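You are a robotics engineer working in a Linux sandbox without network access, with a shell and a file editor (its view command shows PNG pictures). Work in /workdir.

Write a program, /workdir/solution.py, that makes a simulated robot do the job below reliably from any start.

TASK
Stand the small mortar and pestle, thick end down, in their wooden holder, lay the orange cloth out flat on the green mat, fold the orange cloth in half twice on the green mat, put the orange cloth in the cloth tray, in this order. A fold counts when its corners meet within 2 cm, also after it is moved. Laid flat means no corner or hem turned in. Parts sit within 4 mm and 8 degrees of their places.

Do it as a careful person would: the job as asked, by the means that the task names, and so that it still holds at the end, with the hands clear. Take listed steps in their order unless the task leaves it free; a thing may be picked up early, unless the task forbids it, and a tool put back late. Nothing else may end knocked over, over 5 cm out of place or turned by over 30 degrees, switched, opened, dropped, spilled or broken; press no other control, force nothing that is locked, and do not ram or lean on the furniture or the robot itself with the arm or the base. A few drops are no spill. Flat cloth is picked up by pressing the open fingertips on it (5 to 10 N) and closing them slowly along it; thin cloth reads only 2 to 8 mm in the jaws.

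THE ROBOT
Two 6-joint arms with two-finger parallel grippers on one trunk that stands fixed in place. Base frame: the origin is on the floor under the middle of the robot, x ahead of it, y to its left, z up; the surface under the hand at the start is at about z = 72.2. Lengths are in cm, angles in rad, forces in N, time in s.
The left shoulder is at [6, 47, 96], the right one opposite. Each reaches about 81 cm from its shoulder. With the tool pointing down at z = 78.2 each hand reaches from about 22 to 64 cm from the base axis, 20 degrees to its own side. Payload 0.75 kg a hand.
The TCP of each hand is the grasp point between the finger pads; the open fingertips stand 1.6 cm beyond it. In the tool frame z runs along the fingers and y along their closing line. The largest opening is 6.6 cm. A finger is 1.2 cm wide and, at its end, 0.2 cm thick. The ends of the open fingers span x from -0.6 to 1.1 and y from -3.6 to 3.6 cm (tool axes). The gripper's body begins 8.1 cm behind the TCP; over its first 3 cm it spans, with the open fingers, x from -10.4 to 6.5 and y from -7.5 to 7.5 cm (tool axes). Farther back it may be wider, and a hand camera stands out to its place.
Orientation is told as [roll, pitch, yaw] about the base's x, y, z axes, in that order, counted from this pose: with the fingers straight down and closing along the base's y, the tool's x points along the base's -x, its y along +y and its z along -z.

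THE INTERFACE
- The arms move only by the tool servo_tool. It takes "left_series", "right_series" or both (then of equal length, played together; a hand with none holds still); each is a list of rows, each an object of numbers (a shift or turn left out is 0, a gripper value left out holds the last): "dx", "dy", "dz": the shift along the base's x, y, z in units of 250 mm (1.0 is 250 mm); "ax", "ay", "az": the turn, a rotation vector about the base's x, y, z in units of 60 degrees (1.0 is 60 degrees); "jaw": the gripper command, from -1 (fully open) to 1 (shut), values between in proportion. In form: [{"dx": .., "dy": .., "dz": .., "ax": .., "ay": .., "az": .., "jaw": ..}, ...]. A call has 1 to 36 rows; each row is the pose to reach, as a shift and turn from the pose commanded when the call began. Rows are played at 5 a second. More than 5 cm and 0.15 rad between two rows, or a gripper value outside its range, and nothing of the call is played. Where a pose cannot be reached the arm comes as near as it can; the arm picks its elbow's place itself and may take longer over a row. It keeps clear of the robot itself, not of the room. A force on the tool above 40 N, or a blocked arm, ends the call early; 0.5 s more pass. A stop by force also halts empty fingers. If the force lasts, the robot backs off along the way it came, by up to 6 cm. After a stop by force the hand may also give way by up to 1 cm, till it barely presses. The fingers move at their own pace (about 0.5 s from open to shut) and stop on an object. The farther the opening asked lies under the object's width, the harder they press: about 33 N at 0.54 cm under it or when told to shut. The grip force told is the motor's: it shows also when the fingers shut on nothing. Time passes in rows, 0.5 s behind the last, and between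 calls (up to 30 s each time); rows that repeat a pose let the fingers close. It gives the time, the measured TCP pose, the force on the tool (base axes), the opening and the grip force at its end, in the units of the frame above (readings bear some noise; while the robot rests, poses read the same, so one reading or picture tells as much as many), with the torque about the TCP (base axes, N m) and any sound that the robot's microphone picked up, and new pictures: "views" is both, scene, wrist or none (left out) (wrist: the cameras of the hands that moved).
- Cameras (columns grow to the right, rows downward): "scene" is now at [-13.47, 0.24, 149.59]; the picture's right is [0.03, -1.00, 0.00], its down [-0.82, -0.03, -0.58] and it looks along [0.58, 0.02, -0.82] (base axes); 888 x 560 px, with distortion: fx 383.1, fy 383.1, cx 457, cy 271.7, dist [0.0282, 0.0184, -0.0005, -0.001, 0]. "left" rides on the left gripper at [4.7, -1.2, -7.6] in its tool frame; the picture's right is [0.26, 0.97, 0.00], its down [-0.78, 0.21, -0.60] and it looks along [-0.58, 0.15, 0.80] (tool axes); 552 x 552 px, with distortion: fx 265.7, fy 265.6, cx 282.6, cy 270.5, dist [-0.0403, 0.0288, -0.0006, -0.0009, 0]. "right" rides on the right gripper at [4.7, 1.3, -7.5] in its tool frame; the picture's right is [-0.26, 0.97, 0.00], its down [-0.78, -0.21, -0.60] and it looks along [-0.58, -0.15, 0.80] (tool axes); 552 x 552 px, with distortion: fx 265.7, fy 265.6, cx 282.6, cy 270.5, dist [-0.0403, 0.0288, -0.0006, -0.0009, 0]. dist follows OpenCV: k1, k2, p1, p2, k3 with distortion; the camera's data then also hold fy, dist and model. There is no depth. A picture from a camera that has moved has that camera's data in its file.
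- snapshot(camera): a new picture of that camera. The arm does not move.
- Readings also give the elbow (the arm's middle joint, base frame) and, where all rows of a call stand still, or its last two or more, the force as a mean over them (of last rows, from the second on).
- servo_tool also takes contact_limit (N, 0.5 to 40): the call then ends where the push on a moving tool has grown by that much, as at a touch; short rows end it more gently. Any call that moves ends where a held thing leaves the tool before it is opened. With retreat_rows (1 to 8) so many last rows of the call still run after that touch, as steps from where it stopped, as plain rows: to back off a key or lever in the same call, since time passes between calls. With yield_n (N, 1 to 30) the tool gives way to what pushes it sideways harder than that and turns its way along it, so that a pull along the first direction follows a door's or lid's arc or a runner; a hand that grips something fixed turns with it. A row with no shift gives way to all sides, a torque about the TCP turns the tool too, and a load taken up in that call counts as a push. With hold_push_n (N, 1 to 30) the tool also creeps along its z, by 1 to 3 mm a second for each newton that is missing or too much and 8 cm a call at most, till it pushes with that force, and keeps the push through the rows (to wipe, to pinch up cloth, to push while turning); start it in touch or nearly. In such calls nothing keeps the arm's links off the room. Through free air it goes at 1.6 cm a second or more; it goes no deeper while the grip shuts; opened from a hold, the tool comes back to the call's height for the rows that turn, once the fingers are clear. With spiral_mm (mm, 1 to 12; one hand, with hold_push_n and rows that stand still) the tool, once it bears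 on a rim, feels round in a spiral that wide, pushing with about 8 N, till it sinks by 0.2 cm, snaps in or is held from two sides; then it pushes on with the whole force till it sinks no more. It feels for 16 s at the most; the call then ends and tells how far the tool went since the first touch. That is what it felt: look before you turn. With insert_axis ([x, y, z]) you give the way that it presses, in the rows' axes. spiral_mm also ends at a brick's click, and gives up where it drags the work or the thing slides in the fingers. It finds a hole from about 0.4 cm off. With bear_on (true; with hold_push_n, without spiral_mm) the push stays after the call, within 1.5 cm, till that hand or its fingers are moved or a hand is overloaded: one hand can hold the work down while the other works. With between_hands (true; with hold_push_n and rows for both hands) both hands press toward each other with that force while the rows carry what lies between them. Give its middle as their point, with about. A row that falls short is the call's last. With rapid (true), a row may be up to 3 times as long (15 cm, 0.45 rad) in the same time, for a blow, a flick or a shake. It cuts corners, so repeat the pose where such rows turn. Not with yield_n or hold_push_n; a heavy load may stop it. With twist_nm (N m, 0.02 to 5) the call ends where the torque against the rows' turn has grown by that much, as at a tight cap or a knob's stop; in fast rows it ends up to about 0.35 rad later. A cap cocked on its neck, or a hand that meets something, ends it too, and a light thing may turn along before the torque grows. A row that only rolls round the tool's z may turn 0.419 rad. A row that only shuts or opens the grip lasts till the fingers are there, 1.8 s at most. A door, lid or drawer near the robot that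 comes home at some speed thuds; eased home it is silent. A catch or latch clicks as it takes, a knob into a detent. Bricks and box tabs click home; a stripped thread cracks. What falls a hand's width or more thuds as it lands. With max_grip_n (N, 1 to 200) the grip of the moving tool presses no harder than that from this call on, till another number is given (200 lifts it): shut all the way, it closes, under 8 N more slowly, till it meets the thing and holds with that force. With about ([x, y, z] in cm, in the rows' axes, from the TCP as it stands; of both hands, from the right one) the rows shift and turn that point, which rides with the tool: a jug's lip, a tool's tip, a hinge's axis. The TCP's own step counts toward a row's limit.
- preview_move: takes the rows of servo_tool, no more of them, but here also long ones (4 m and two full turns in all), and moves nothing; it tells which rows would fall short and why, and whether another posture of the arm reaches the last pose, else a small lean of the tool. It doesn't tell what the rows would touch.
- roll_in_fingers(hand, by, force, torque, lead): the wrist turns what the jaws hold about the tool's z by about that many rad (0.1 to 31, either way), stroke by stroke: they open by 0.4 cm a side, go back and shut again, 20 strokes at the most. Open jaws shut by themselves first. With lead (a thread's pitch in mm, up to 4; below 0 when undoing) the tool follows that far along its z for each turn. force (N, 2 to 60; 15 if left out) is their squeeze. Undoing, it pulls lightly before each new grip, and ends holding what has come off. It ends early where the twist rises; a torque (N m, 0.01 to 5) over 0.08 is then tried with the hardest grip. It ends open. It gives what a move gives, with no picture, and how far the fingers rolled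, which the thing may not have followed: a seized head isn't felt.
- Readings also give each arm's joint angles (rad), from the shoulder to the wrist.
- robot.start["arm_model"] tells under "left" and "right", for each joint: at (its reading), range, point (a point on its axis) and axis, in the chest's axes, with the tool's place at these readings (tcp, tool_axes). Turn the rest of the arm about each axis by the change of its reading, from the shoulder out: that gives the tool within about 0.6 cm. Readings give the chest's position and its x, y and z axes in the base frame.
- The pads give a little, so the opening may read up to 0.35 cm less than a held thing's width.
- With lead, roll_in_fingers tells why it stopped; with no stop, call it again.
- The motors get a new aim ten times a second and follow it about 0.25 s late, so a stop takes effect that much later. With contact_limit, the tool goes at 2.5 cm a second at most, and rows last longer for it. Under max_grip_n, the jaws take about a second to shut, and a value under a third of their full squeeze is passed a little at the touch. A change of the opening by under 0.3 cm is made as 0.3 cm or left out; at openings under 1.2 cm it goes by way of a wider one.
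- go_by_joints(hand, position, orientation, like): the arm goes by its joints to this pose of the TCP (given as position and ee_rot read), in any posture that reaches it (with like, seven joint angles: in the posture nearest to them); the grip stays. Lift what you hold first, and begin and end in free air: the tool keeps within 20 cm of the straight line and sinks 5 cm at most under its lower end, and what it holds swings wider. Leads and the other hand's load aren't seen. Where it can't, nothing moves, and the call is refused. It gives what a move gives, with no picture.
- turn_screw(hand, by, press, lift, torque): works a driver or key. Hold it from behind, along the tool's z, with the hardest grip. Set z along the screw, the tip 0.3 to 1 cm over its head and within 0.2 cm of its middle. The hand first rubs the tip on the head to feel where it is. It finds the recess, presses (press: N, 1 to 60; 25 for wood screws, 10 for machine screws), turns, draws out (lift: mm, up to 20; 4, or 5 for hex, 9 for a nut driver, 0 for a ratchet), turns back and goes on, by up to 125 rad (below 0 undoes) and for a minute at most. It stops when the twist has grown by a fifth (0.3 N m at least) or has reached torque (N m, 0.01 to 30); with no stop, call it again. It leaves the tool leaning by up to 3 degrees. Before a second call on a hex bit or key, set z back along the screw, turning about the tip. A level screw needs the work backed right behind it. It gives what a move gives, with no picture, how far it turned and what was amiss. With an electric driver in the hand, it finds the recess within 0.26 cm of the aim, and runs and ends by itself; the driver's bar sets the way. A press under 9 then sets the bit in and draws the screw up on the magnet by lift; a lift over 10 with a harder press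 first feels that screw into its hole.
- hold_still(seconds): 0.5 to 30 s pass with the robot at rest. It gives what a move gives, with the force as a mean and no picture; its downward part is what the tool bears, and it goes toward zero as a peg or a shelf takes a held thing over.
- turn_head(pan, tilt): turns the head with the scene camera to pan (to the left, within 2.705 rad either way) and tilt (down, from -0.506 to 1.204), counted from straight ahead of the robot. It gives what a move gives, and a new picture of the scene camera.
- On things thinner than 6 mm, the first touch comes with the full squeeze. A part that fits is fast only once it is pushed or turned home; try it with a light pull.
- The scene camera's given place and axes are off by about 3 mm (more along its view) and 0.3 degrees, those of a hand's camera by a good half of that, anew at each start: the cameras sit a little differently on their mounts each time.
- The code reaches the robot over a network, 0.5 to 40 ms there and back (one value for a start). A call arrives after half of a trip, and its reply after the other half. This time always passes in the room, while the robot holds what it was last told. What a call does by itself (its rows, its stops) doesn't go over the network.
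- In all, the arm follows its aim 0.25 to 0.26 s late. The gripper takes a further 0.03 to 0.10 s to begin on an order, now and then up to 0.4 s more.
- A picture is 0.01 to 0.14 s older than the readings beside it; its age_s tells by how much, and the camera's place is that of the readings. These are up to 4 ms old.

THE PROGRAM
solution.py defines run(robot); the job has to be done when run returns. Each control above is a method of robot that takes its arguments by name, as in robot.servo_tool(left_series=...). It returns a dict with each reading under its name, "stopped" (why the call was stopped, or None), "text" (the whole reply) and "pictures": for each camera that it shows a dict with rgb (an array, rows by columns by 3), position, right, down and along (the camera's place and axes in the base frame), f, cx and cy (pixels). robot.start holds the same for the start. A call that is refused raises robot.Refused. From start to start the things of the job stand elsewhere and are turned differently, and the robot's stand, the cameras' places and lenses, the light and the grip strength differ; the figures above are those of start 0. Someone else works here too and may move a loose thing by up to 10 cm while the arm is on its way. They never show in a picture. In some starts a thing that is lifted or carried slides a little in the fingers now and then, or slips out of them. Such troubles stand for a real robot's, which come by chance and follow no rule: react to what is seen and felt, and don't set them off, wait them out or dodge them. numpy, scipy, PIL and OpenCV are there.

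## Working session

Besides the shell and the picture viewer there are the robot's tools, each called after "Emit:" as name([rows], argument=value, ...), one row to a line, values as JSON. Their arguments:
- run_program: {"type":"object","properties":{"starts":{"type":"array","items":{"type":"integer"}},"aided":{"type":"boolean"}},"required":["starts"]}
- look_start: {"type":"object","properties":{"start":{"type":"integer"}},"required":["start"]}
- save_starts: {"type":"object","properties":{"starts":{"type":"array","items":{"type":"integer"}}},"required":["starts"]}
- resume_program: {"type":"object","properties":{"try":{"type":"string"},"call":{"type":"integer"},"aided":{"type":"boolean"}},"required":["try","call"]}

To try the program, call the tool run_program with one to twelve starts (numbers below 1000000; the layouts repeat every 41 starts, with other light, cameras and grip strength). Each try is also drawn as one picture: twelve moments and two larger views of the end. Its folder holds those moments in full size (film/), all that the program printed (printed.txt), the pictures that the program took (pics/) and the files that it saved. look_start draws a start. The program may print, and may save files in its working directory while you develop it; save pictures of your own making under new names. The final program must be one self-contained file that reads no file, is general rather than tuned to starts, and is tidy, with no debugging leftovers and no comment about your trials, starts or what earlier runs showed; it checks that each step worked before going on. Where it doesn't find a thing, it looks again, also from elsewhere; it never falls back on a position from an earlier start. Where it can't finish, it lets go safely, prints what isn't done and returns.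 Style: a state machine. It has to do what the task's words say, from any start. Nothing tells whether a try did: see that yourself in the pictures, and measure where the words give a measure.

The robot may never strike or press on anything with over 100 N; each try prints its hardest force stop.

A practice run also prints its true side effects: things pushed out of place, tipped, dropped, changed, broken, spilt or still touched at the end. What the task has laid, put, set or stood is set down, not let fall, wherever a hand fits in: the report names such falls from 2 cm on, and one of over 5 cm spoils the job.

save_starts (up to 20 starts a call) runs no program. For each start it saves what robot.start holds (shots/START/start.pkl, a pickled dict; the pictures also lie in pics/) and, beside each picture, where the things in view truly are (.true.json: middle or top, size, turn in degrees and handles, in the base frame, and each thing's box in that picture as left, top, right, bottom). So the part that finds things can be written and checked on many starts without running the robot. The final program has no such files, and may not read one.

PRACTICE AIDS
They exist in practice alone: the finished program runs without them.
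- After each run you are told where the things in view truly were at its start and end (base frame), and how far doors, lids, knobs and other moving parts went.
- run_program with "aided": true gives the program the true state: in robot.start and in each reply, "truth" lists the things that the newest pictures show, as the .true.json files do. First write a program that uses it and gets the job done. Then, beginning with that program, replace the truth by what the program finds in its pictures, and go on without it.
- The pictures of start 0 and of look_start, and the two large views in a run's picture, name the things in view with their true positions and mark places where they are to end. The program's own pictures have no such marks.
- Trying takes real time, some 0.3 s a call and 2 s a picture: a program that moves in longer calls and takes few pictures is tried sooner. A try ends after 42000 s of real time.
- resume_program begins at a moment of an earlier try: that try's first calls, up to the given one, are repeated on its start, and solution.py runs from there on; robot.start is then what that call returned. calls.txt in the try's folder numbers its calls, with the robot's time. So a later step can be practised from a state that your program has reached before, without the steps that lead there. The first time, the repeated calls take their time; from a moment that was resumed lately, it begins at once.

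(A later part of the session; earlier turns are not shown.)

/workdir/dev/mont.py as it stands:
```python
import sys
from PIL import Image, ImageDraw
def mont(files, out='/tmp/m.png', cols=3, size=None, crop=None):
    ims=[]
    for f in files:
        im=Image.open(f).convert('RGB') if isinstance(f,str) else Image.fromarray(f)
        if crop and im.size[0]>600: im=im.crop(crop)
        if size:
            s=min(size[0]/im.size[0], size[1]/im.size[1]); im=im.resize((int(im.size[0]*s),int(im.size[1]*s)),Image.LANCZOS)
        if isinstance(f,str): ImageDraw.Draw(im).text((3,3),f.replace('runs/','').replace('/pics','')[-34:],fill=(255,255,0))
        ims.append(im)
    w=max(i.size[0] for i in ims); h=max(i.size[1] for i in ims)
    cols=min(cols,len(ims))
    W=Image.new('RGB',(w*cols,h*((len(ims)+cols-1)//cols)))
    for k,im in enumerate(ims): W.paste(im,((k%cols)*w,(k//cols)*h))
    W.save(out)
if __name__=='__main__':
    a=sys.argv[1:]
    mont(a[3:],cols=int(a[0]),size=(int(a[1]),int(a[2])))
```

Emit:
run_program(starts=[317,318,319,320,321,322,323,324,325,326,327,328])

```text
start 317: the program ran to its end; ended at 958 s after 596 calls; force stops 0; side effects: none; picture: runs/122_start317/film.png
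truly, at the start (base frame, cm): small cream mortar middle [32.0, 38.1, 73.7], turned -70.0 degrees; small cream pestle middle [25.8, 31.8, 75.5], turned -95.0 degrees; orange cloth middle [43.2, 44.8, 73.9], its own corners [[48.1, 41.0, 72.1], [39.8, 36.2, 72.1], [41.4, 41.1, 78.1], [49.0, 55.8, 72.2]], 24% lying open; green mat top [41.5, 8.0, 72.2], turned -90.0 degrees; cloth tray top [45.0, -24.5, 72.4], turned -90.0 degrees; wooden mortar holder middle [28.0, -23.5, 73.7], turned -90.0 degrees; cloth tray middle [45.0, -24.5, 73.2], turned -90.0 degrees
truly, at the end (base frame, cm): small cream mortar middle [28.1, -20.0, 74.5], turned -101.0 degrees; small cream pestle middle [28.0, -29.0, 76.3], turned 92.0 degrees; orange cloth middle [44.7, -26.2, 72.8], its own corners [[36.9, -18.7, 72.6], [36.5, -19.1, 72.6], [37.2, -19.2, 73.4], [37.4, -18.7, 73.5]], 26% lying open; green mat top [41.5, 8.0, 72.2], turned -90.0 degrees; cloth tray top [45.0, -24.5, 72.4], turned -90.0 degrees; wooden mortar holder middle [28.1, -24.1, 73.7], turned -90.0 degrees; cloth tray middle [45.0, -24.5, 73.2], turned -90.0 degrees

start 318: the program ran to its end; ended at 751 s after 466 calls; force stops 0; side effects: none; picture: runs/122_start318/film.png
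truly, at the start (base frame, cm): small cream mortar middle [24.2, 25.2, 73.7], turned -94.0 degrees; small cream pestle middle [24.2, 33.7, 75.5], turned -9.0 degrees; orange cloth middle [43.1, 30.3, 73.8], its own corners [[48.1, 27.1, 72.1], [38.5, 19.7, 72.1], [49.6, 23.0, 75.7], [48.5, 42.6, 72.1]], 25% lying open; green mat top [36.5, -7.0, 72.2], turned -90.0 degrees; cloth tray top [40.0, -39.5, 72.4], turned -90.0 degrees; cloth tray middle [40.0, -39.5, 73.2], turned -90.0 degrees; wooden mortar holder middle [23.0, -38.5, 73.7], turned -90.0 degrees; leaflet middle [71.1, -4.0, 85.3], turned 90.0 degrees
truly, at the end (base frame, cm): small cream mortar middle [23.1, -34.3, 74.5], turned -91.0 degrees; small cream pestle middle [23.1, -43.4, 76.3], turned -9.0 degrees; orange cloth middle [39.6, -40.1, 72.8], its own corners [[31.6, -33.3, 72.6], [31.9, -33.3, 72.5], [31.1, -33.9, 73.4], [30.9, -33.3, 72.8]], 26% lying open; green mat top [36.5, -7.0, 72.2], turned -90.0 degrees; cloth tray top [40.0, -39.5, 72.4], turned -90.0 degrees; wooden mortar holder middle [23.1, -38.5, 73.7], turned -89.0 degrees; cloth tray middle [40.0, -39.5, 73.2], turned -90.0 degrees

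start 319: the program ran to its end; ended at 1206 s after 713 calls; force stops 0; side effects: none; picture: runs/122_start319/film.png
truly, at the start (base frame, cm): small cream mortar middle [30.2, 35.4, 73.7], turned -101.0 degrees; small cream pestle middle [24.1, 36.6, 75.5], turned -171.0 degrees; orange cloth middle [48.6, 37.9, 74.2], its own corners [[53.8, 34.4, 72.1], [45.6, 28.9, 72.1], [55.1, 31.6, 77.2], [51.5, 51.1, 72.1]], 27% lying open; green mat top [41.5, 3.0, 72.2], turned -90.0 degrees; cloth tray top [45.0, -29.5, 72.4], turned -90.0 degrees; wooden mortar holder middle [28.0, -28.5, 73.7], turned -90.0 degrees; cloth tray middle [45.0, -29.5, 73.2], turned -90.0 degrees
truly, at the end (base frame, cm): small cream mortar middle [28.1, -24.1, 74.5], turned -102.0 degrees; small cream pestle middle [27.9, -33.1, 76.3], turned -170.0 degrees; orange cloth middle [45.5, -30.0, 72.9], its own corners [[37.9, -22.2, 72.7], [37.8, -22.0, 72.5], [38.5, -22.9, 73.3], [38.4, -22.8, 72.8]], 26% lying open; green mat top [41.5, 3.0, 72.2], turned -90.0 degrees; cloth tray top [45.0, -29.5, 72.4], turned -90.0 degrees; wooden mortar holder middle [28.1, -28.2, 73.7], turned -91.0 degrees; cloth tray middle [45.0, -29.5, 73.2], turned -90.0 degrees

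start 320: the program ran to its end; ended at 1861 s after 1067 calls; force stops 0; side effects: none; picture: runs/122_start320/film.png
truly, at the start (base frame, cm): small cream mortar middle [27.3, 35.5, 73.7], turned -90.0 degrees; small cream pestle middle [46.1, 32.5, 75.5], turned 59.0 degrees; orange cloth middle [47.0, 46.0, 74.1], its own corners [[52.9, 42.7, 72.1], [44.8, 37.5, 72.1], [45.7, 57.4, 72.6], [46.2, 57.8, 72.1]], 22% lying open; green mat top [41.5, 8.0, 72.2], turned -90.0 degrees; cloth tray top [45.0, -24.5, 72.4], turned -90.0 degrees; wooden mortar holder middle [28.0, -23.5, 73.7], turned -90.0 degrees; cloth tray middle [45.0, -24.5, 73.2], turned -90.0 degrees
truly, at the end (base frame, cm): small cream mortar middle [28.4, -19.3, 74.5], turned -87.0 degrees; small cream pestle middle [28.2, -28.3, 76.3], turned 105.0 degrees; orange cloth middle [45.2, -25.8, 72.8], its own corners [[37.1, -19.2, 72.5], [36.9, -19.2, 73.5], [37.0, -18.8, 73.5], [37.4, -19.2, 73.1]], 26% lying open; green mat top [41.5, 8.0, 72.2], turned -90.0 degrees; cloth tray top [45.0, -24.5, 72.4], turned -90.0 degrees; wooden mortar holder middle [28.3, -23.5, 73.7], turned -91.0 degrees; cloth tray middle [45.0, -24.5, 73.2], turned -90.0 degrees

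start 321: the program ran to its end; ended at 1995 s after 1139 calls; force stops 0; side effects: none; picture: runs/122_start321/film.png
truly, at the start (base frame, cm): small cream mortar middle [25.9, 22.1, 73.7], turned -93.0 degrees; small cream pestle middle [28.9, 32.4, 75.5], turned -117.0 degrees; orange cloth middle [39.7, 24.6, 73.8], its own corners [[45.6, 21.1, 72.3], [37.1, 17.5, 72.1], [45.8, 20.4, 78.8], [42.4, 37.7, 72.2]], 26% lying open; green mat top [36.5, -7.0, 72.2], turned -90.0 degrees; cloth tray top [40.0, -39.5, 72.4], turned -90.0 degrees
truly, at the end (base frame, cm): small cream mortar middle [23.0, -34.5, 74.5], turned -91.0 degrees; small cream pestle middle [23.1, -43.6, 76.3], turned -150.0 degrees; orange cloth middle [40.2, -40.0, 72.8], its own corners [[31.9, -32.9, 73.0], [32.0, -32.7, 73.0], [32.6, -33.8, 73.4], [32.9, -32.5, 73.2]], 27% lying open; green mat top [36.5, -7.0, 72.2], turned -90.0 degrees; cloth tray top [40.0, -39.5, 72.4], turned -90.0 degrees; wooden mortar holder middle [23.0, -38.7, 73.7], turned -90.0 degrees; cloth tray middle [40.0, -39.5, 73.2], turned -90.0 degrees

start 322: the program ran to its end; ended at 1123 s after 676 calls; force stops 0; side effects: none; picture: runs/122_start322/film.png
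truly, at the start (base frame, cm): small cream mortar middle [26.2, 20.8, 73.7], turned -69.0 degrees; small cream pestle middle [24.1, 38.5, 75.5], turned 118.0 degrees; orange cloth middle [39.6, 28.0, 74.4], its own corners [[40.7, 25.8, 72.6], [36.1, 20.2, 72.1], [40.9, 31.7, 77.6], [46.0, 39.5, 72.2]], 21% lying open; green mat top [36.5, -7.0, 72.2], turned -90.0 degrees; cloth tray top [40.0, -39.5, 72.4], turned -90.0 degrees; cloth tray middle [40.0, -39.5, 73.2], turned -90.0 degrees; leaflet middle [71.1, -4.0, 85.3], turned 90.0 degrees; wooden mortar holder middle [23.0, -38.5, 73.7], turned -90.0 degrees
truly, at the end (base frame, cm): small cream mortar middle [22.8, -34.4, 74.5], turned -69.0 degrees; small cream pestle middle [22.9, -43.3, 76.3], turned 119.0 degrees; orange cloth middle [40.5, -40.1, 72.9], its own corners [[32.9, -32.8, 73.3], [32.8, -32.9, 73.1], [32.6, -33.1, 72.6], [32.5, -33.2, 73.3]], 26% lying open; green mat top [36.5, -7.0, 72.2], turned -90.0 degrees; cloth tray top [40.0, -39.5, 72.4], turned -90.0 degrees; wooden mortar holder middle [22.9, -38.5, 73.7], turned -90.0 degrees; cloth tray middle [40.0, -39.5, 73.2], turned -90.0 degrees

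start 323: the program ran to its end; ended at 1517 s after 880 calls; force stops 0; side effects: none; picture: runs/122_start323/film.png
truly, at the start (base frame, cm): small cream mortar middle [26.7, 35.0, 73.7], turned -95.0 degrees; small cream pestle middle [34.2, 34.6, 75.5], turned -42.0 degrees; orange cloth middle [42.3, 45.2, 74.2], its own corners [[48.1, 41.4, 72.2], [40.2, 37.6, 72.1], [43.4, 49.6, 76.8], [43.9, 58.5, 72.1]], 24% lying open; green mat top [41.5, 8.0, 72.2], turned -90.0 degrees; cloth tray top [45.0, -24.5, 72.4], turned -90.0 degrees; wooden mortar holder middle [28.0, -23.5, 73.7], turned -90.0 degrees; cloth tray middle [45.0, -24.5, 73.2], turned -90.0 degrees
truly, at the end (base frame, cm): small cream mortar middle [28.1, -19.0, 74.5], turned -91.0 degrees; small cream pestle middle [28.1, -28.1, 76.3], turned -41.0 degrees; orange cloth middle [44.1, -25.8, 72.8], its own corners [[35.8, -18.4, 72.5], [36.2, -19.5, 73.0], [36.4, -19.2, 72.8], [36.2, -18.1, 72.6]], 26% lying open; green mat top [41.5, 8.0, 72.2], turned -90.0 degrees; cloth tray top [45.0, -24.5, 72.4], turned -90.0 degrees; wooden mortar holder middle [28.2, -23.2, 73.7], turned -90.0 degrees; cloth tray middle [45.0, -24.5, 73.2], turned -90.0 degrees

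start 324: the program ran to its end; ended at 1851 s after 1056 calls; force stops 0; side effects: none; picture: runs/122_start324/film.png
truly, at the start (base frame, cm): small cream mortar middle [25.7, 33.6, 73.7], turned -65.0 degrees; small cream pestle middle [23.5, 51.9, 75.5], turned -164.0 degrees; orange cloth middle [46.5, 43.6, 74.2], its own corners [[51.8, 39.7, 72.1], [43.2, 34.8, 72.2], [55.6, 39.2, 75.6], [48.3, 57.2, 72.1]], 26% lying open; green mat top [41.5, 8.0, 72.2], turned -90.0 degrees; cloth tray top [45.0, -24.5, 72.4], turned -90.0 degrees; wooden mortar holder middle [28.0, -23.5, 73.7], turned -90.0 degrees; cloth tray middle [45.0, -24.5, 73.2], turned -90.0 degrees
truly, at the end (base frame, cm): small cream mortar middle [28.2, -19.2, 74.5], turned -69.0 degrees; small cream pestle middle [28.1, -28.4, 76.3], turned -156.0 degrees; orange cloth middle [45.4, -24.3, 72.8], its own corners [[38.0, -16.4, 72.5], [38.2, -17.5, 73.3], [38.3, -16.4, 73.0], [38.3, -16.3, 72.8]], 26% lying open; green mat top [41.5, 8.0, 72.2], turned -90.0 degrees; cloth tray top [45.0, -24.5, 72.4], turned -90.0 degrees; wooden mortar holder middle [28.2, -23.5, 73.7], turned -90.0 degrees; cloth tray middle [45.0, -24.5, 73.2], turned -90.0 degrees

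start 325: the program ran to its end; ended at 672 s after 437 calls; force stops 0; side effects: none; picture: runs/122_start325/film.png
truly, at the start (base frame, cm): small cream mortar middle [23.2, 24.3, 73.7], turned 180.0 degrees; small cream pestle middle [25.6, 35.4, 75.5], turned 127.0 degrees; orange cloth middle [42.6, 29.0, 74.7], its own corners [[49.3, 28.0, 72.1], [44.1, 19.2, 73.1], [38.4, 27.2, 73.0], [40.3, 42.3, 72.1]], 17% lying open; green mat top [36.5, -7.0, 72.2], turned -90.0 degrees; cloth tray top [40.0, -39.5, 72.4], turned -90.0 degrees; cloth tray middle [40.0, -39.5, 73.2], turned -90.0 degrees; wooden mortar holder middle [23.0, -38.5, 73.7], turned -90.0 degrees; leaflet middle [71.1, -4.0, 85.3], turned 90.0 degrees
truly, at the end (base frame, cm): small cream mortar middle [23.0, -34.4, 74.5], turned -179.0 degrees; small cream pestle middle [23.0, -43.3, 76.3], turned 125.0 degrees; orange cloth middle [40.4, -39.0, 72.7], its own corners [[32.8, -31.8, 73.1], [32.7, -32.4, 73.1], [32.4, -31.7, 72.5], [32.5, -31.6, 72.7]], 26% lying open; green mat top [36.5, -7.0, 72.2], turned -90.0 degrees; cloth tray top [40.0, -39.5, 72.4], turned -90.0 degrees; wooden mortar holder middle [23.0, -38.5, 73.7], turned -90.0 degrees; cloth tray middle [40.0, -39.5, 73.2], turned -90.0 degrees

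start 326: the program ran to its end; ended at 1098 s after 671 calls; force stops 0; side effects: none; picture: runs/122_start326/film.png
truly, at the start (base frame, cm): small cream mortar middle [30.2, 36.2, 73.7], turned -97.0 degrees; small cream pestle middle [25.0, 46.1, 75.5], turned -79.0 degrees; orange cloth middle [46.4, 42.4, 74.2], its own corners [[49.5, 42.8, 72.9], [44.3, 35.5, 72.1], [44.6, 46.0, 75.2], [48.6, 55.1, 72.1]], 21% lying open; green mat top [41.5, 8.0, 72.2], turned -90.0 degrees; cloth tray top [45.0, -24.5, 72.4], turned -90.0 degrees; wooden mortar holder middle [28.0, -23.5, 73.7], turned -90.0 degrees; cloth tray middle [45.0, -24.5, 73.2], turned -90.0 degrees
truly, at the end (base frame, cm): small cream mortar middle [28.4, -19.3, 74.5], turned -91.0 degrees; small cream pestle middle [28.4, -28.3, 76.3], turned -80.0 degrees; orange cloth middle [46.5, -22.5, 72.9], its own corners [[40.2, -14.4, 74.2], [39.5, -14.8, 74.3], [39.9, -15.3, 73.9], [40.3, -14.4, 74.4]], 27% lying open; green mat top [41.5, 8.0, 72.2], turned -90.0 degrees; cloth tray top [45.0, -24.5, 72.4], turned -90.0 degrees; wooden mortar holder middle [28.4, -23.5, 73.7], turned -91.0 degrees; cloth tray middle [45.0, -24.5, 73.2], turned -90.0 degrees

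start 327: the program ran to its end; ended at 3136 s after 1743 calls; force stops 0; side effects: none; picture: runs/122_start327/film.png
truly, at the start (base frame, cm): small cream mortar middle [24.9, 25.1, 73.7], turned -92.0 degrees; small cream pestle middle [24.2, 17.9, 75.5], turned -122.0 degrees; orange cloth middle [39.6, 26.7, 74.0], its own corners [[45.9, 25.7, 72.2], [38.3, 20.0, 72.1], [38.3, 24.1, 77.0], [37.2, 40.0, 72.1]], 23% lying open; green mat top [36.5, -7.0, 72.2], turned -90.0 degrees; cloth tray top [40.0, -39.5, 72.4], turned -90.0 degrees
truly, at the end (base frame, cm): small cream mortar middle [22.9, -34.4, 74.5], turned -116.0 degrees; small cream pestle middle [22.7, -43.6, 76.3], turned -122.0 degrees; orange cloth middle [40.2, -40.0, 72.8], its own corners [[32.6, -33.0, 73.5], [32.7, -32.4, 73.0], [32.7, -32.4, 73.2], [32.9, -32.5, 73.6]], 26% lying open; green mat top [36.5, -7.0, 72.2], turned -90.0 degrees; cloth tray top [40.0, -39.5, 72.4], turned -90.0 degrees; wooden mortar holder middle [22.8, -38.7, 73.7], turned -91.0 degrees; cloth tray middle [40.0, -39.5, 73.2], turned -90.0 degrees

start 328: the program ran to its end; ended at 644 s after 456 calls; force stops 0; side effects: none; picture: runs/122_start328/film.png
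truly, at the start (base frame, cm): small cream mortar middle [32.1, 36.3, 73.7], turned 0.0 degrees; small cream pestle middle [24.6, 53.8, 75.5], turned 50.0 degrees; orange cloth middle [47.8, 42.5, 74.2], its own corners [[53.9, 39.0, 72.4], [45.2, 35.8, 72.1], [47.1, 39.7, 79.6], [51.4, 54.2, 72.1]], 23% lying open; green mat top [41.5, 8.0, 72.2], turned -90.0 degrees; cloth tray top [45.0, -24.5, 72.4], turned -90.0 degrees; wooden mortar holder middle [28.0, -23.5, 73.7], turned -90.0 degrees; cloth tray middle [45.0, -24.5, 73.2], turned -90.0 degrees
truly, at the end (base frame, cm): small cream mortar middle [28.2, -19.2, 74.5], turned 1.0 degrees; small cream pestle middle [28.3, -28.2, 76.3], turned 52.0 degrees; orange cloth middle [45.1, -26.1, 72.8], its own corners [[36.3, -20.1, 73.4], [36.4, -19.9, 72.5], [36.9, -19.5, 72.6], [36.3, -19.9, 72.9]], 26% lying open; green mat top [41.5, 8.0, 72.2], turned -90.0 degrees; cloth tray top [45.0, -24.5, 72.4], turned -90.0 degrees; wooden mortar holder middle [28.2, -23.3, 73.7], turned -90.0 degrees; cloth tray middle [45.0, -24.5, 73.2], turned -90.0 degrees
```

```bash
cd /workdir && cat runs/122_*/printed.txt; cat dev/ends.py; grep -n "TRAY_[A-Z]* =" solution.py; cd dev && python3 steps.py 122
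```

```text
import numpy as np,sys
for l in sys.stdin:
    s,m,p,h,c=eval(l); c=np.array(c)
    print(s,'mortar',np.round(np.subtract(m,h),1),'pestle',np.round(np.subtract(p,h),1),'gap %.2f'%np.linalg.norm(c[:,None]-c,axis=-1).max())
746:TRAY_HALF = np.array([10.05, 10.3])
747:TRAY_FLOOR = 72.4
748:TRAY_RIM = 74.5
```

View /tmp/m.png

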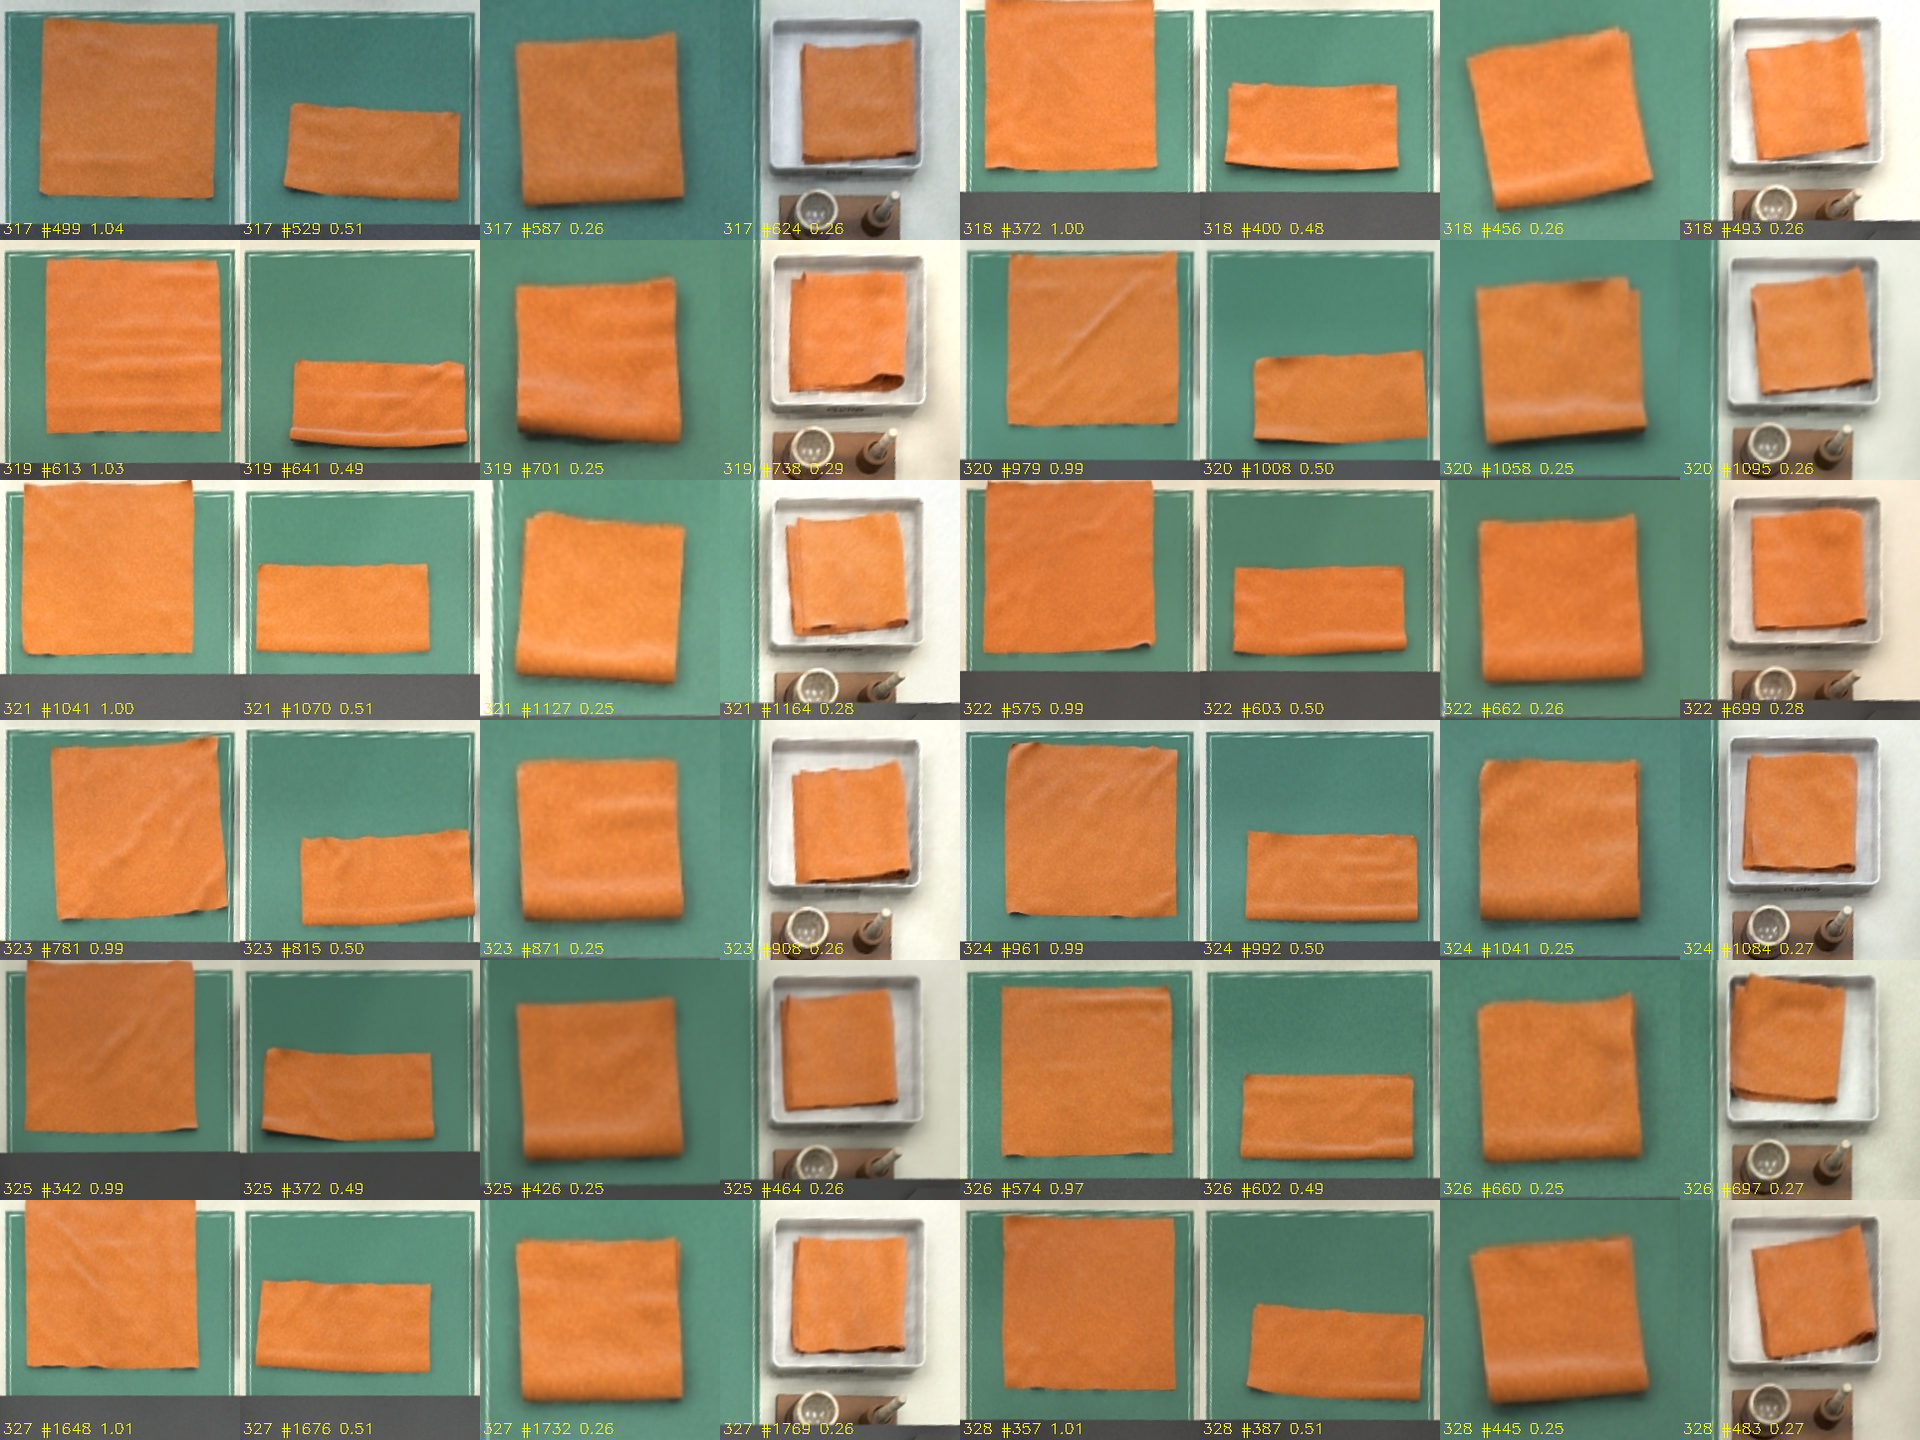

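```bash
cd /workdir/dev && python3 ends.py <<'E'
317,[28.1,-20.0],[28.0,-29.0],[28.1,-24.1],[[36.9,-18.7,72.6],[36.5,-19.1,72.6],[37.2,-19.2,73.4],[37.4,-18.7,73.5]]
318,[23.1,-34.3],[23.1,-43.4],[23.1,-38.5],[[31.6,-33.3,72.6],[31.9,-33.3,72.5],[31.1,-33.9,73.4],[30.9,-33.3,72.8]]
319,[28.1,-24.1],[27.9,-33.1],[28.1,-28.2],[[37.9,-22.2,72.7],[37.8,-22.0,72.5],[38.5,-22.9,73.3],[38.4,-22.8,72.8]]
320,[28.4,-19.3],[28.2,-28.3],[28.3,-23.5],[[37.1,-19.2,72.5],[36.9,-19.2,73.5],[37.0,-18.8,73.5],[37.4,-19.2,73.1]]
321,[23.0,-34.5],[23.1,-43.6],[23.0,-38.7],[[31.9,-32.9,73.0],[32.0,-32.7,73.0],[32.6,-33.8,73.4],[32.9,-32.5,73.2]]
322,[22.8,-34.4],[22.9,-43.3],[22.9,-38.5],[[32.9,-32.8,73.3],[32.8,-32.9,73.1],[32.6,-33.1,72.6],[32.5,-33.2,73.3]]
323,[28.1,-19.0],[28.1,-28.1],[28.2,-23.2],[[35.8,-18.4,72.5],[36.2,-19.5,73.0],[36.4,-19.2,72.8],[36.2,-18.1,72.6]]
324,[28.2,-19.2],[28.1,-28.4],[28.2,-23.5],[[38.0,-16.4,72.5],[38.2,-17.5,73.3],[38.3,-16.4,73.0],[38.3,-16.3,72.8]]
325,[23.0,-34.4],[23.0,-43.3],[23.0,-38.5],[[32.8,-31.8,73.1],[32.7,-32.4,73.1],[32.4,-31.7,72.5],[32.5,-31.6,72.7]]
326,[28.4,-19.3],[28.4,-28.3],[28.4,-23.5],[[40.2,-14.4,74.2],[39.5,-14.8,74.3],[39.9,-15.3,73.9],[40.3,-14.4,74.4]]
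327,[22.9,-34.4],[22.7,-43.6],[22.8,-38.7],[[32.6,-33.0,73.5],[32.7,-32.4,73.0],[32.7,-32.4,73.2],[32.9,-32.5,73.6]]
328,[28.2,-19.2],[28.3,-28.2],[28.2,-23.3],[[36.3,-20.1,73.4],[36.4,-19.9,72.5],[36.9,-19.5,72.6],[36.3,-19.9,72.9]]
E
python3 onmat.py 122; cp /tmp/m.png /tmp/m_on.png; python3 corners4.py 122; cp /tmp/m.png /tmp/m_c.png
cd ..; F=$(ls runs/122_start326/pics/*.png | xargs -n1 basename | sort -n | tail -7 | sed 's#^#runs/122_start326/pics/#'); echo $F; python3 dev/mont.py 3 600 552 $(echo $F | cut -d' ' -f2-4); cp /tmp/m.png /tmp/m_t.png
```

```text
317 mortar [0.  4.1] pestle [-0.1 -4.9] gap 1.33
318 mortar [0.  4.2] pestle [ 0.  -4.9] gap 1.35
319 mortar [0.  4.1] pestle [-0.2 -4.9] gap 1.39
320 mortar [0.1 4.2] pestle [-0.1 -4.8] gap 1.08
321 mortar [0.  4.2] pestle [ 0.1 -4.9] gap 1.35
322 mortar [-0.1  4.1] pestle [ 0.  -4.8] gap 0.82
323 mortar [-0.1  4.2] pestle [-0.1 -4.9] gap 1.46
324 mortar [0.  4.3] pestle [-0.1 -4.9] gap 1.37
325 mortar [0.  4.1] pestle [ 0.  -4.8] gap 0.97
326 mortar [0.  4.2] pestle [ 0.  -4.8] gap 1.10
327 mortar [0.1 4.3] pestle [-0.1 -4.9] gap 0.79
328 mortar [0.  4.1] pestle [ 0.1 -4.9] gap 1.17
317 [-0.0, 1.8, 3.2, 2.9, 2.4, 3.2, 1.5] ................FFFFFFF.SSS.PPPPP.PP
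318 [-5.4, -2.2, 0.6, -2.6] .............FFFF.SSS.PPPPPPPP
319 [1.4, -0.1, -0.1, 1.4] .........FF.SSS.PPPPP....FF.......FFFF.SSS.PPPPPPPP
320 [-0.1, -1.0, -1.0, 0.1] ..............FFFFFF..FFFF..FFFFFFFFFF.SS.FF.FFFFF.FF.SS......FFF.SS.FFFF.SSS.PPPPPPPP
321 [-3.9, -2.6, 0.7, -2.1] ............FFFF.SSS.....FFFFF.SS...FF.FFF..FFFF.SSS.PP....FFFFFFFFFFFF.SS.FFFF.SSS.PPPPPPPP
322 [-1.6, -2.5, 1.0, -2.2] .........FFFFFF.SSFFFFF.SS.........FFFF.SSS.PPPPPPPP
323 [1.3, 1.1] ..................FFF.SSS.PP.....FFFFF.SSS.PP....FF.SSS.PPPPPPPP
324 [0.8, 1.8, 2.2] ....................FFF.SS.FFFF....FFFF.FFF.SS......FFF.FFFFF...F.FFF.SSS.PPPPPPPP
325 [-1.5, -0.3, -2.3] ............FFF.SSS.PPPPPPPP
326 [3.0] ...........FF.SS.S.............F.SSS.PPPPPPPP
327 [-3.8, -2.6, -1.8, 0.8, -3.2] .................FFFF.SSS.PPS.........FFFF.SSS...FFFF.SS.......FFFF.SSS.............F..FFFFF.SSS.PP...FFFFFF.SSS.PP..FFFFF.SSS.PPPPP.PP
328 [-1.0, 0.8] .........FF.SSS.PPPPPPPP
runs/122_start326/pics/696_scene.png runs/122_start326/pics/697_scene.png runs/122_start326/pics/700_right.png runs/122_start326/pics/702_right.png runs/122_start326/pics/704_right.png runs/122_start326/pics/706_right.png runs/122_start326/pics/708_right.png
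```

View /tmp/m_c.png

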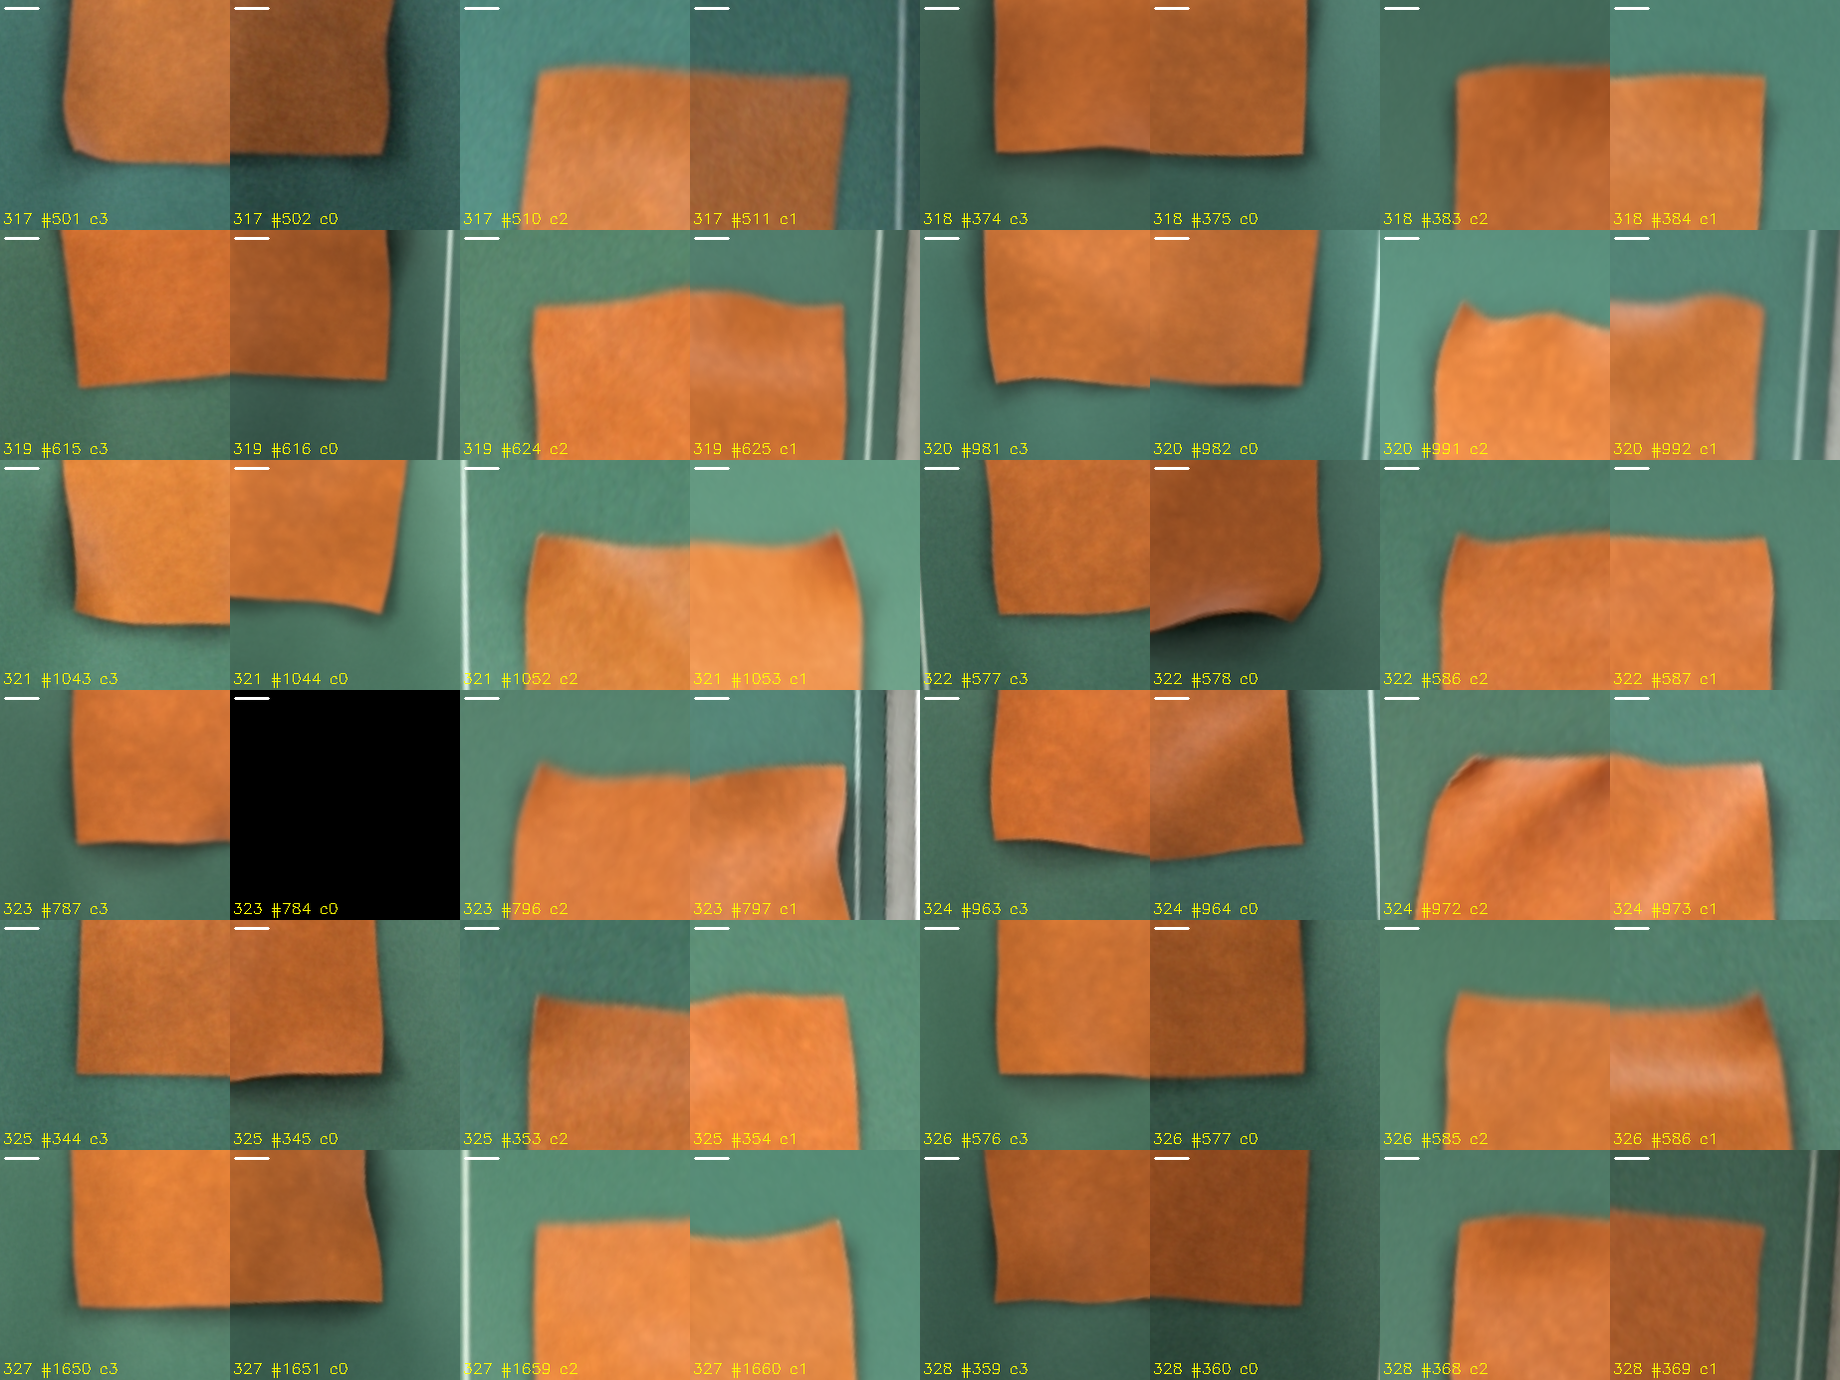

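View /tmp/m_t.png

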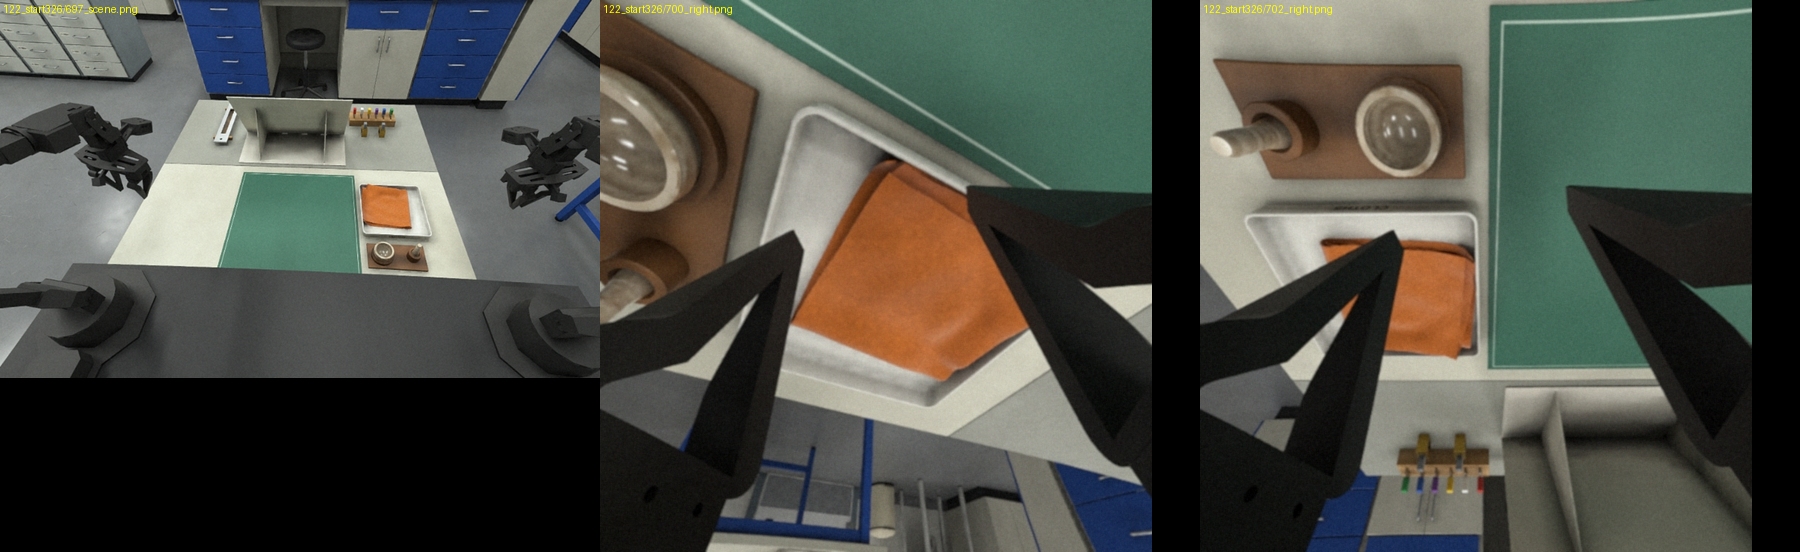

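```bash
cd /workdir && for n in $(seq 317 328); do echo -n "$n: "; ls runs/122_start$n/pics/*.png | xargs -n1 basename | sort -n | sed 's/.png//; s/_scene/S/; s/_left/l/; s/_right/r/' | head -62 | tail -n +21 | tr '\n' ' '; echo; done; ls runs/122_start324/pics/*.png | xargs -n1 basename | sort -n | awk -F_ '$1>925 && $1<975' | tr '\n' ' '; echo; ls runs/122_start323/pics/*.png | xargs -n1 basename | sort -n | awk -F_ '$1>765 && $1<800' | tr '\n' ' '; echo;  ls runs/122_start322/pics/*.png | xargs -n1 basename | sort -n | awk -F_ '$1>550 && $1<590' | tr '\n' ' '; cd dev; python3 onmat2.py 122 | awk '/^122/{if(p)print p; print; next}{p=$0}END{print p}'
```

```text
317: 037l 039l 042l 044l 046l 049l 053l 082r 084r 086r 092r 105r 124r 127r 130l 132l 135l 137l 139l 141l 147l 168r 170r 172r 174r 183l 210r 212r 219r 238r 241r 243r 248r 258r 280r 282r 284S 286l 297l 299S 301l 312l 
318: 037l 039l 042l 044l 046l 049l 055l 080r 082r 085r 088r 098r 118r 121r 124l 126l 130l 158r 160r 162r 171r 179r 202r 204r 206S 208l 220l 222S 224l 225r 236S 241l 242r 245S 247l 248r 265S 270l 271r 273S 275l 276r 
319: 037l 039l 041l 044l 046l 048l 053l 077r 079r 082r 090r 100r 121r 123r 127l 129l 134l 159r 161r 163r 170r 178r 200r 202r 205S 207l 219l 221S 223l 224r 237S 240l 241r 247S 254S 256l 257r 278S 281l 282r 284S 286l 
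320: 037l 039l 042l 044l 047l 049l 055l 080r 082r 085r 091r 096S 097S 098S 100r 102r 105r 107r 109r 113r 123r 142r 145r 147r 149r 153l 155l 157l 160l 163l 187r 189r 191r 197r 209r 231r 233r 236S 238l 246l 253l 261l 
321: 037l 039l 042l 044l 046l 049l 054l 079r 081r 084r 091r 102r 122r 124r 128l 130l 137l 162r 164r 166r 173r 181r 201r 203r 206S 208l 220l 222S 224l 225r 238S 243l 244r 251S 253l 254r 276r 278S 280l 281r 300S 303l 
322: 037l 039l 042l 044l 046l 049l 052l 076r 078r 081r 089r 100r 119r 122r 125l 127l 131l 155r 158r 160r 167r 175r 196r 199r 201S 203l 215l 217S 219l 220r 234S 239l 240r 242S 244l 245r 252l 267S 270l 271r 273S 279S 
323: 037l 039l 042l 044l 046l 049l 054l 078r 080r 083r 091r 104S 105S 106S 108r 110r 113r 115r 117r 124r 136S 137S 138S 140r 142r 144r 150r 160r 179r 181r 184l 187l 191l 217r 219r 221r 224r 234r 256r 258r 260S 262l 
324: 037l 039l 042l 044l 046l 049l 054l 069S 070S 071S 073l 075l 078l 080l 087l 112r 114r 117r 122r 127S 128S 129S 131r 133r 136r 138r 140r 146r 154r 172r 175r 178l 180l 186l 209r 211r 214r 219r 230r 252r 255r 257S 
325: 037l 039l 042l 044l 046l 049l 053l 083r 085r 088r 096r 109r 128r 130r 134l 136l 140l 166r 168r 170r 177r 185r 208r 211r 213S 215l 227l 229S 231l 232r 240l 241r 256S 261l 267r 269S 271l 272r 292S 295l 296r 298S 
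326: 037l 039l 042l 044l 046l 049l 053l 081r 083r 086r 091r 096S 097S 098S 100r 102r 105r 107r 109r 115r 124r 143r 146r 149l 151l 156l 180r 182r 184r 188r 200r 223r 225r 228S 230l 242l 244S 246l 247r 255r 267S 272l 
327: 037l 039l 041l 044l 046l 048l 054l 083r 085r 088r 092r 102r 122r 124r 128l 130l 133l 158r 160r 162r 171r 181r 199r 201r 203S 205l 217l 219S 221l 222r 234S 239l 245r 247S 249l 250r 261S 266l 267r 269S 271l 272r 
328: 037l 039l 042l 044l 046l 049l 051l 053l 056l 058l 061l 063l 065l 068l 070l 072l 076r 078r 081r 083r 085r 088r 090r 092r 095r 097r 099r 102r 105l 108l 110l 112l 115l 117l 124l 149r 152r 154r 162r 172r 191r 193r 
939_scene.png 945_scene.png 951_scene.png 954_left.png 961_scene.png 963_left.png 964_right.png 970_scene.png 972_left.png 973_right.png 
769_scene.png 772_left.png 773_right.png 775_scene.png 781_scene.png 784_right.png 787_left.png 788_right.png 794_scene.png 796_left.png 797_right.png 
557_scene.png 560_left.png 561_right.png 563_scene.png 569_scene.png 575_scene.png 577_left.png 578_right.png 584_scene.png 586_left.png 587_right.png 122_start317 mat 42.8 8.5
   452:+2.2/28.5/1.1[3] 462:+3.5/26.3/1.0[3] 481:+2.9/27.3/1.4[123hhhh] 487:+2.8/27.7/1.1[23] 493:+3.5/26.6/0.6 499:+1.7/28.3/0.7 -> 0.77
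122_start318 mat 35.9 -6.8
   354:-5.9/26.0/1.0 360:-2.1/25.1/0.6 366:+0.5/22.9/0.6 372:-2.5/26.7/0.7 -> 0.72
122_start319 mat 42.0 2.7
   587:+1.3/26.9/3.2[12hh] 597:-0.4/27.5/0.8[1] 603:-0.4/27.6/0.6[1] 613:+1.7/28.8/0.7[1] -> 0.72
122_start320 mat 41.4 7.8
   944:+0.3/29.2/0.9[hhh1] 963:-0.5/29.2/0.9[2] 973:-0.5/29.2/0.9 979:+0.7/29.2/0.8 -> 0.74
122_start321 mat 36.6 -7.2
   1009:-2.4/28.5/3.8[hhhhh123] 1019:-3.4/28.4/2.4[3] 1029:-2.9/25.3/0.8 1035:+1.0/22.5/0.9 1041:-1.6/26.3/1.0 -> 0.70
122_start322 mat 36.1 -7.1
   557:-1.4/25.6/3.0[12hhhh] 563:-2.1/25.7/0.8 569:+1.1/22.6/0.9[2] 575:-2.2/25.9/0.7 -> 0.74
122_start323 mat 41.6 8.0
   769:+0.8/26.3/1.1[12hhhh] 775:+1.2/26.4/1.0[1] 781:+1.2/26.3/0.9[1] -> 0.73
122_start324 mat 41.9 8.2
   918:-2.4/23.8/3.6[02] 924:+3.0/25.7/3.5[02] 939:-1.2/23.3/2.4[hhh02] 945:+0.8/24.7/1.2[2] 951:+2.0/26.3/1.2[2] 961:+2.4/27.6/1.1[2] -> 0.70
122_start325 mat 36.6 -6.9
   324:-0.4/24.9/2.6[hhh012] 330:-0.6/25.1/1.3[0] 336:+0.3/23.9/0.7 342:-1.7/27.0/0.8 -> 0.73
122_start326 mat 40.3 7.9
   541:+1.0/28.0/1.2[hhhh3] 574:+3.2/26.0/0.7 -> 0.71
122_start327 mat 37.4 -6.7
   1618:-1.0/25.9/3.2[hh012] 1624:-3.7/26.8/1.2[0] 1630:-2.6/25.5/0.5 1636:-1.7/27.1/0.6 1642:+0.8/23.8/0.4 1648:-2.8/28.2/0.5 -> 0.74
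122_start328 mat 41.4 7.9
   341:+1.9/27.1/1.7[hhhhh12] 351:-1.2/27.1/0.6 357:+0.9/28.4/0.6 -> 0.75
```

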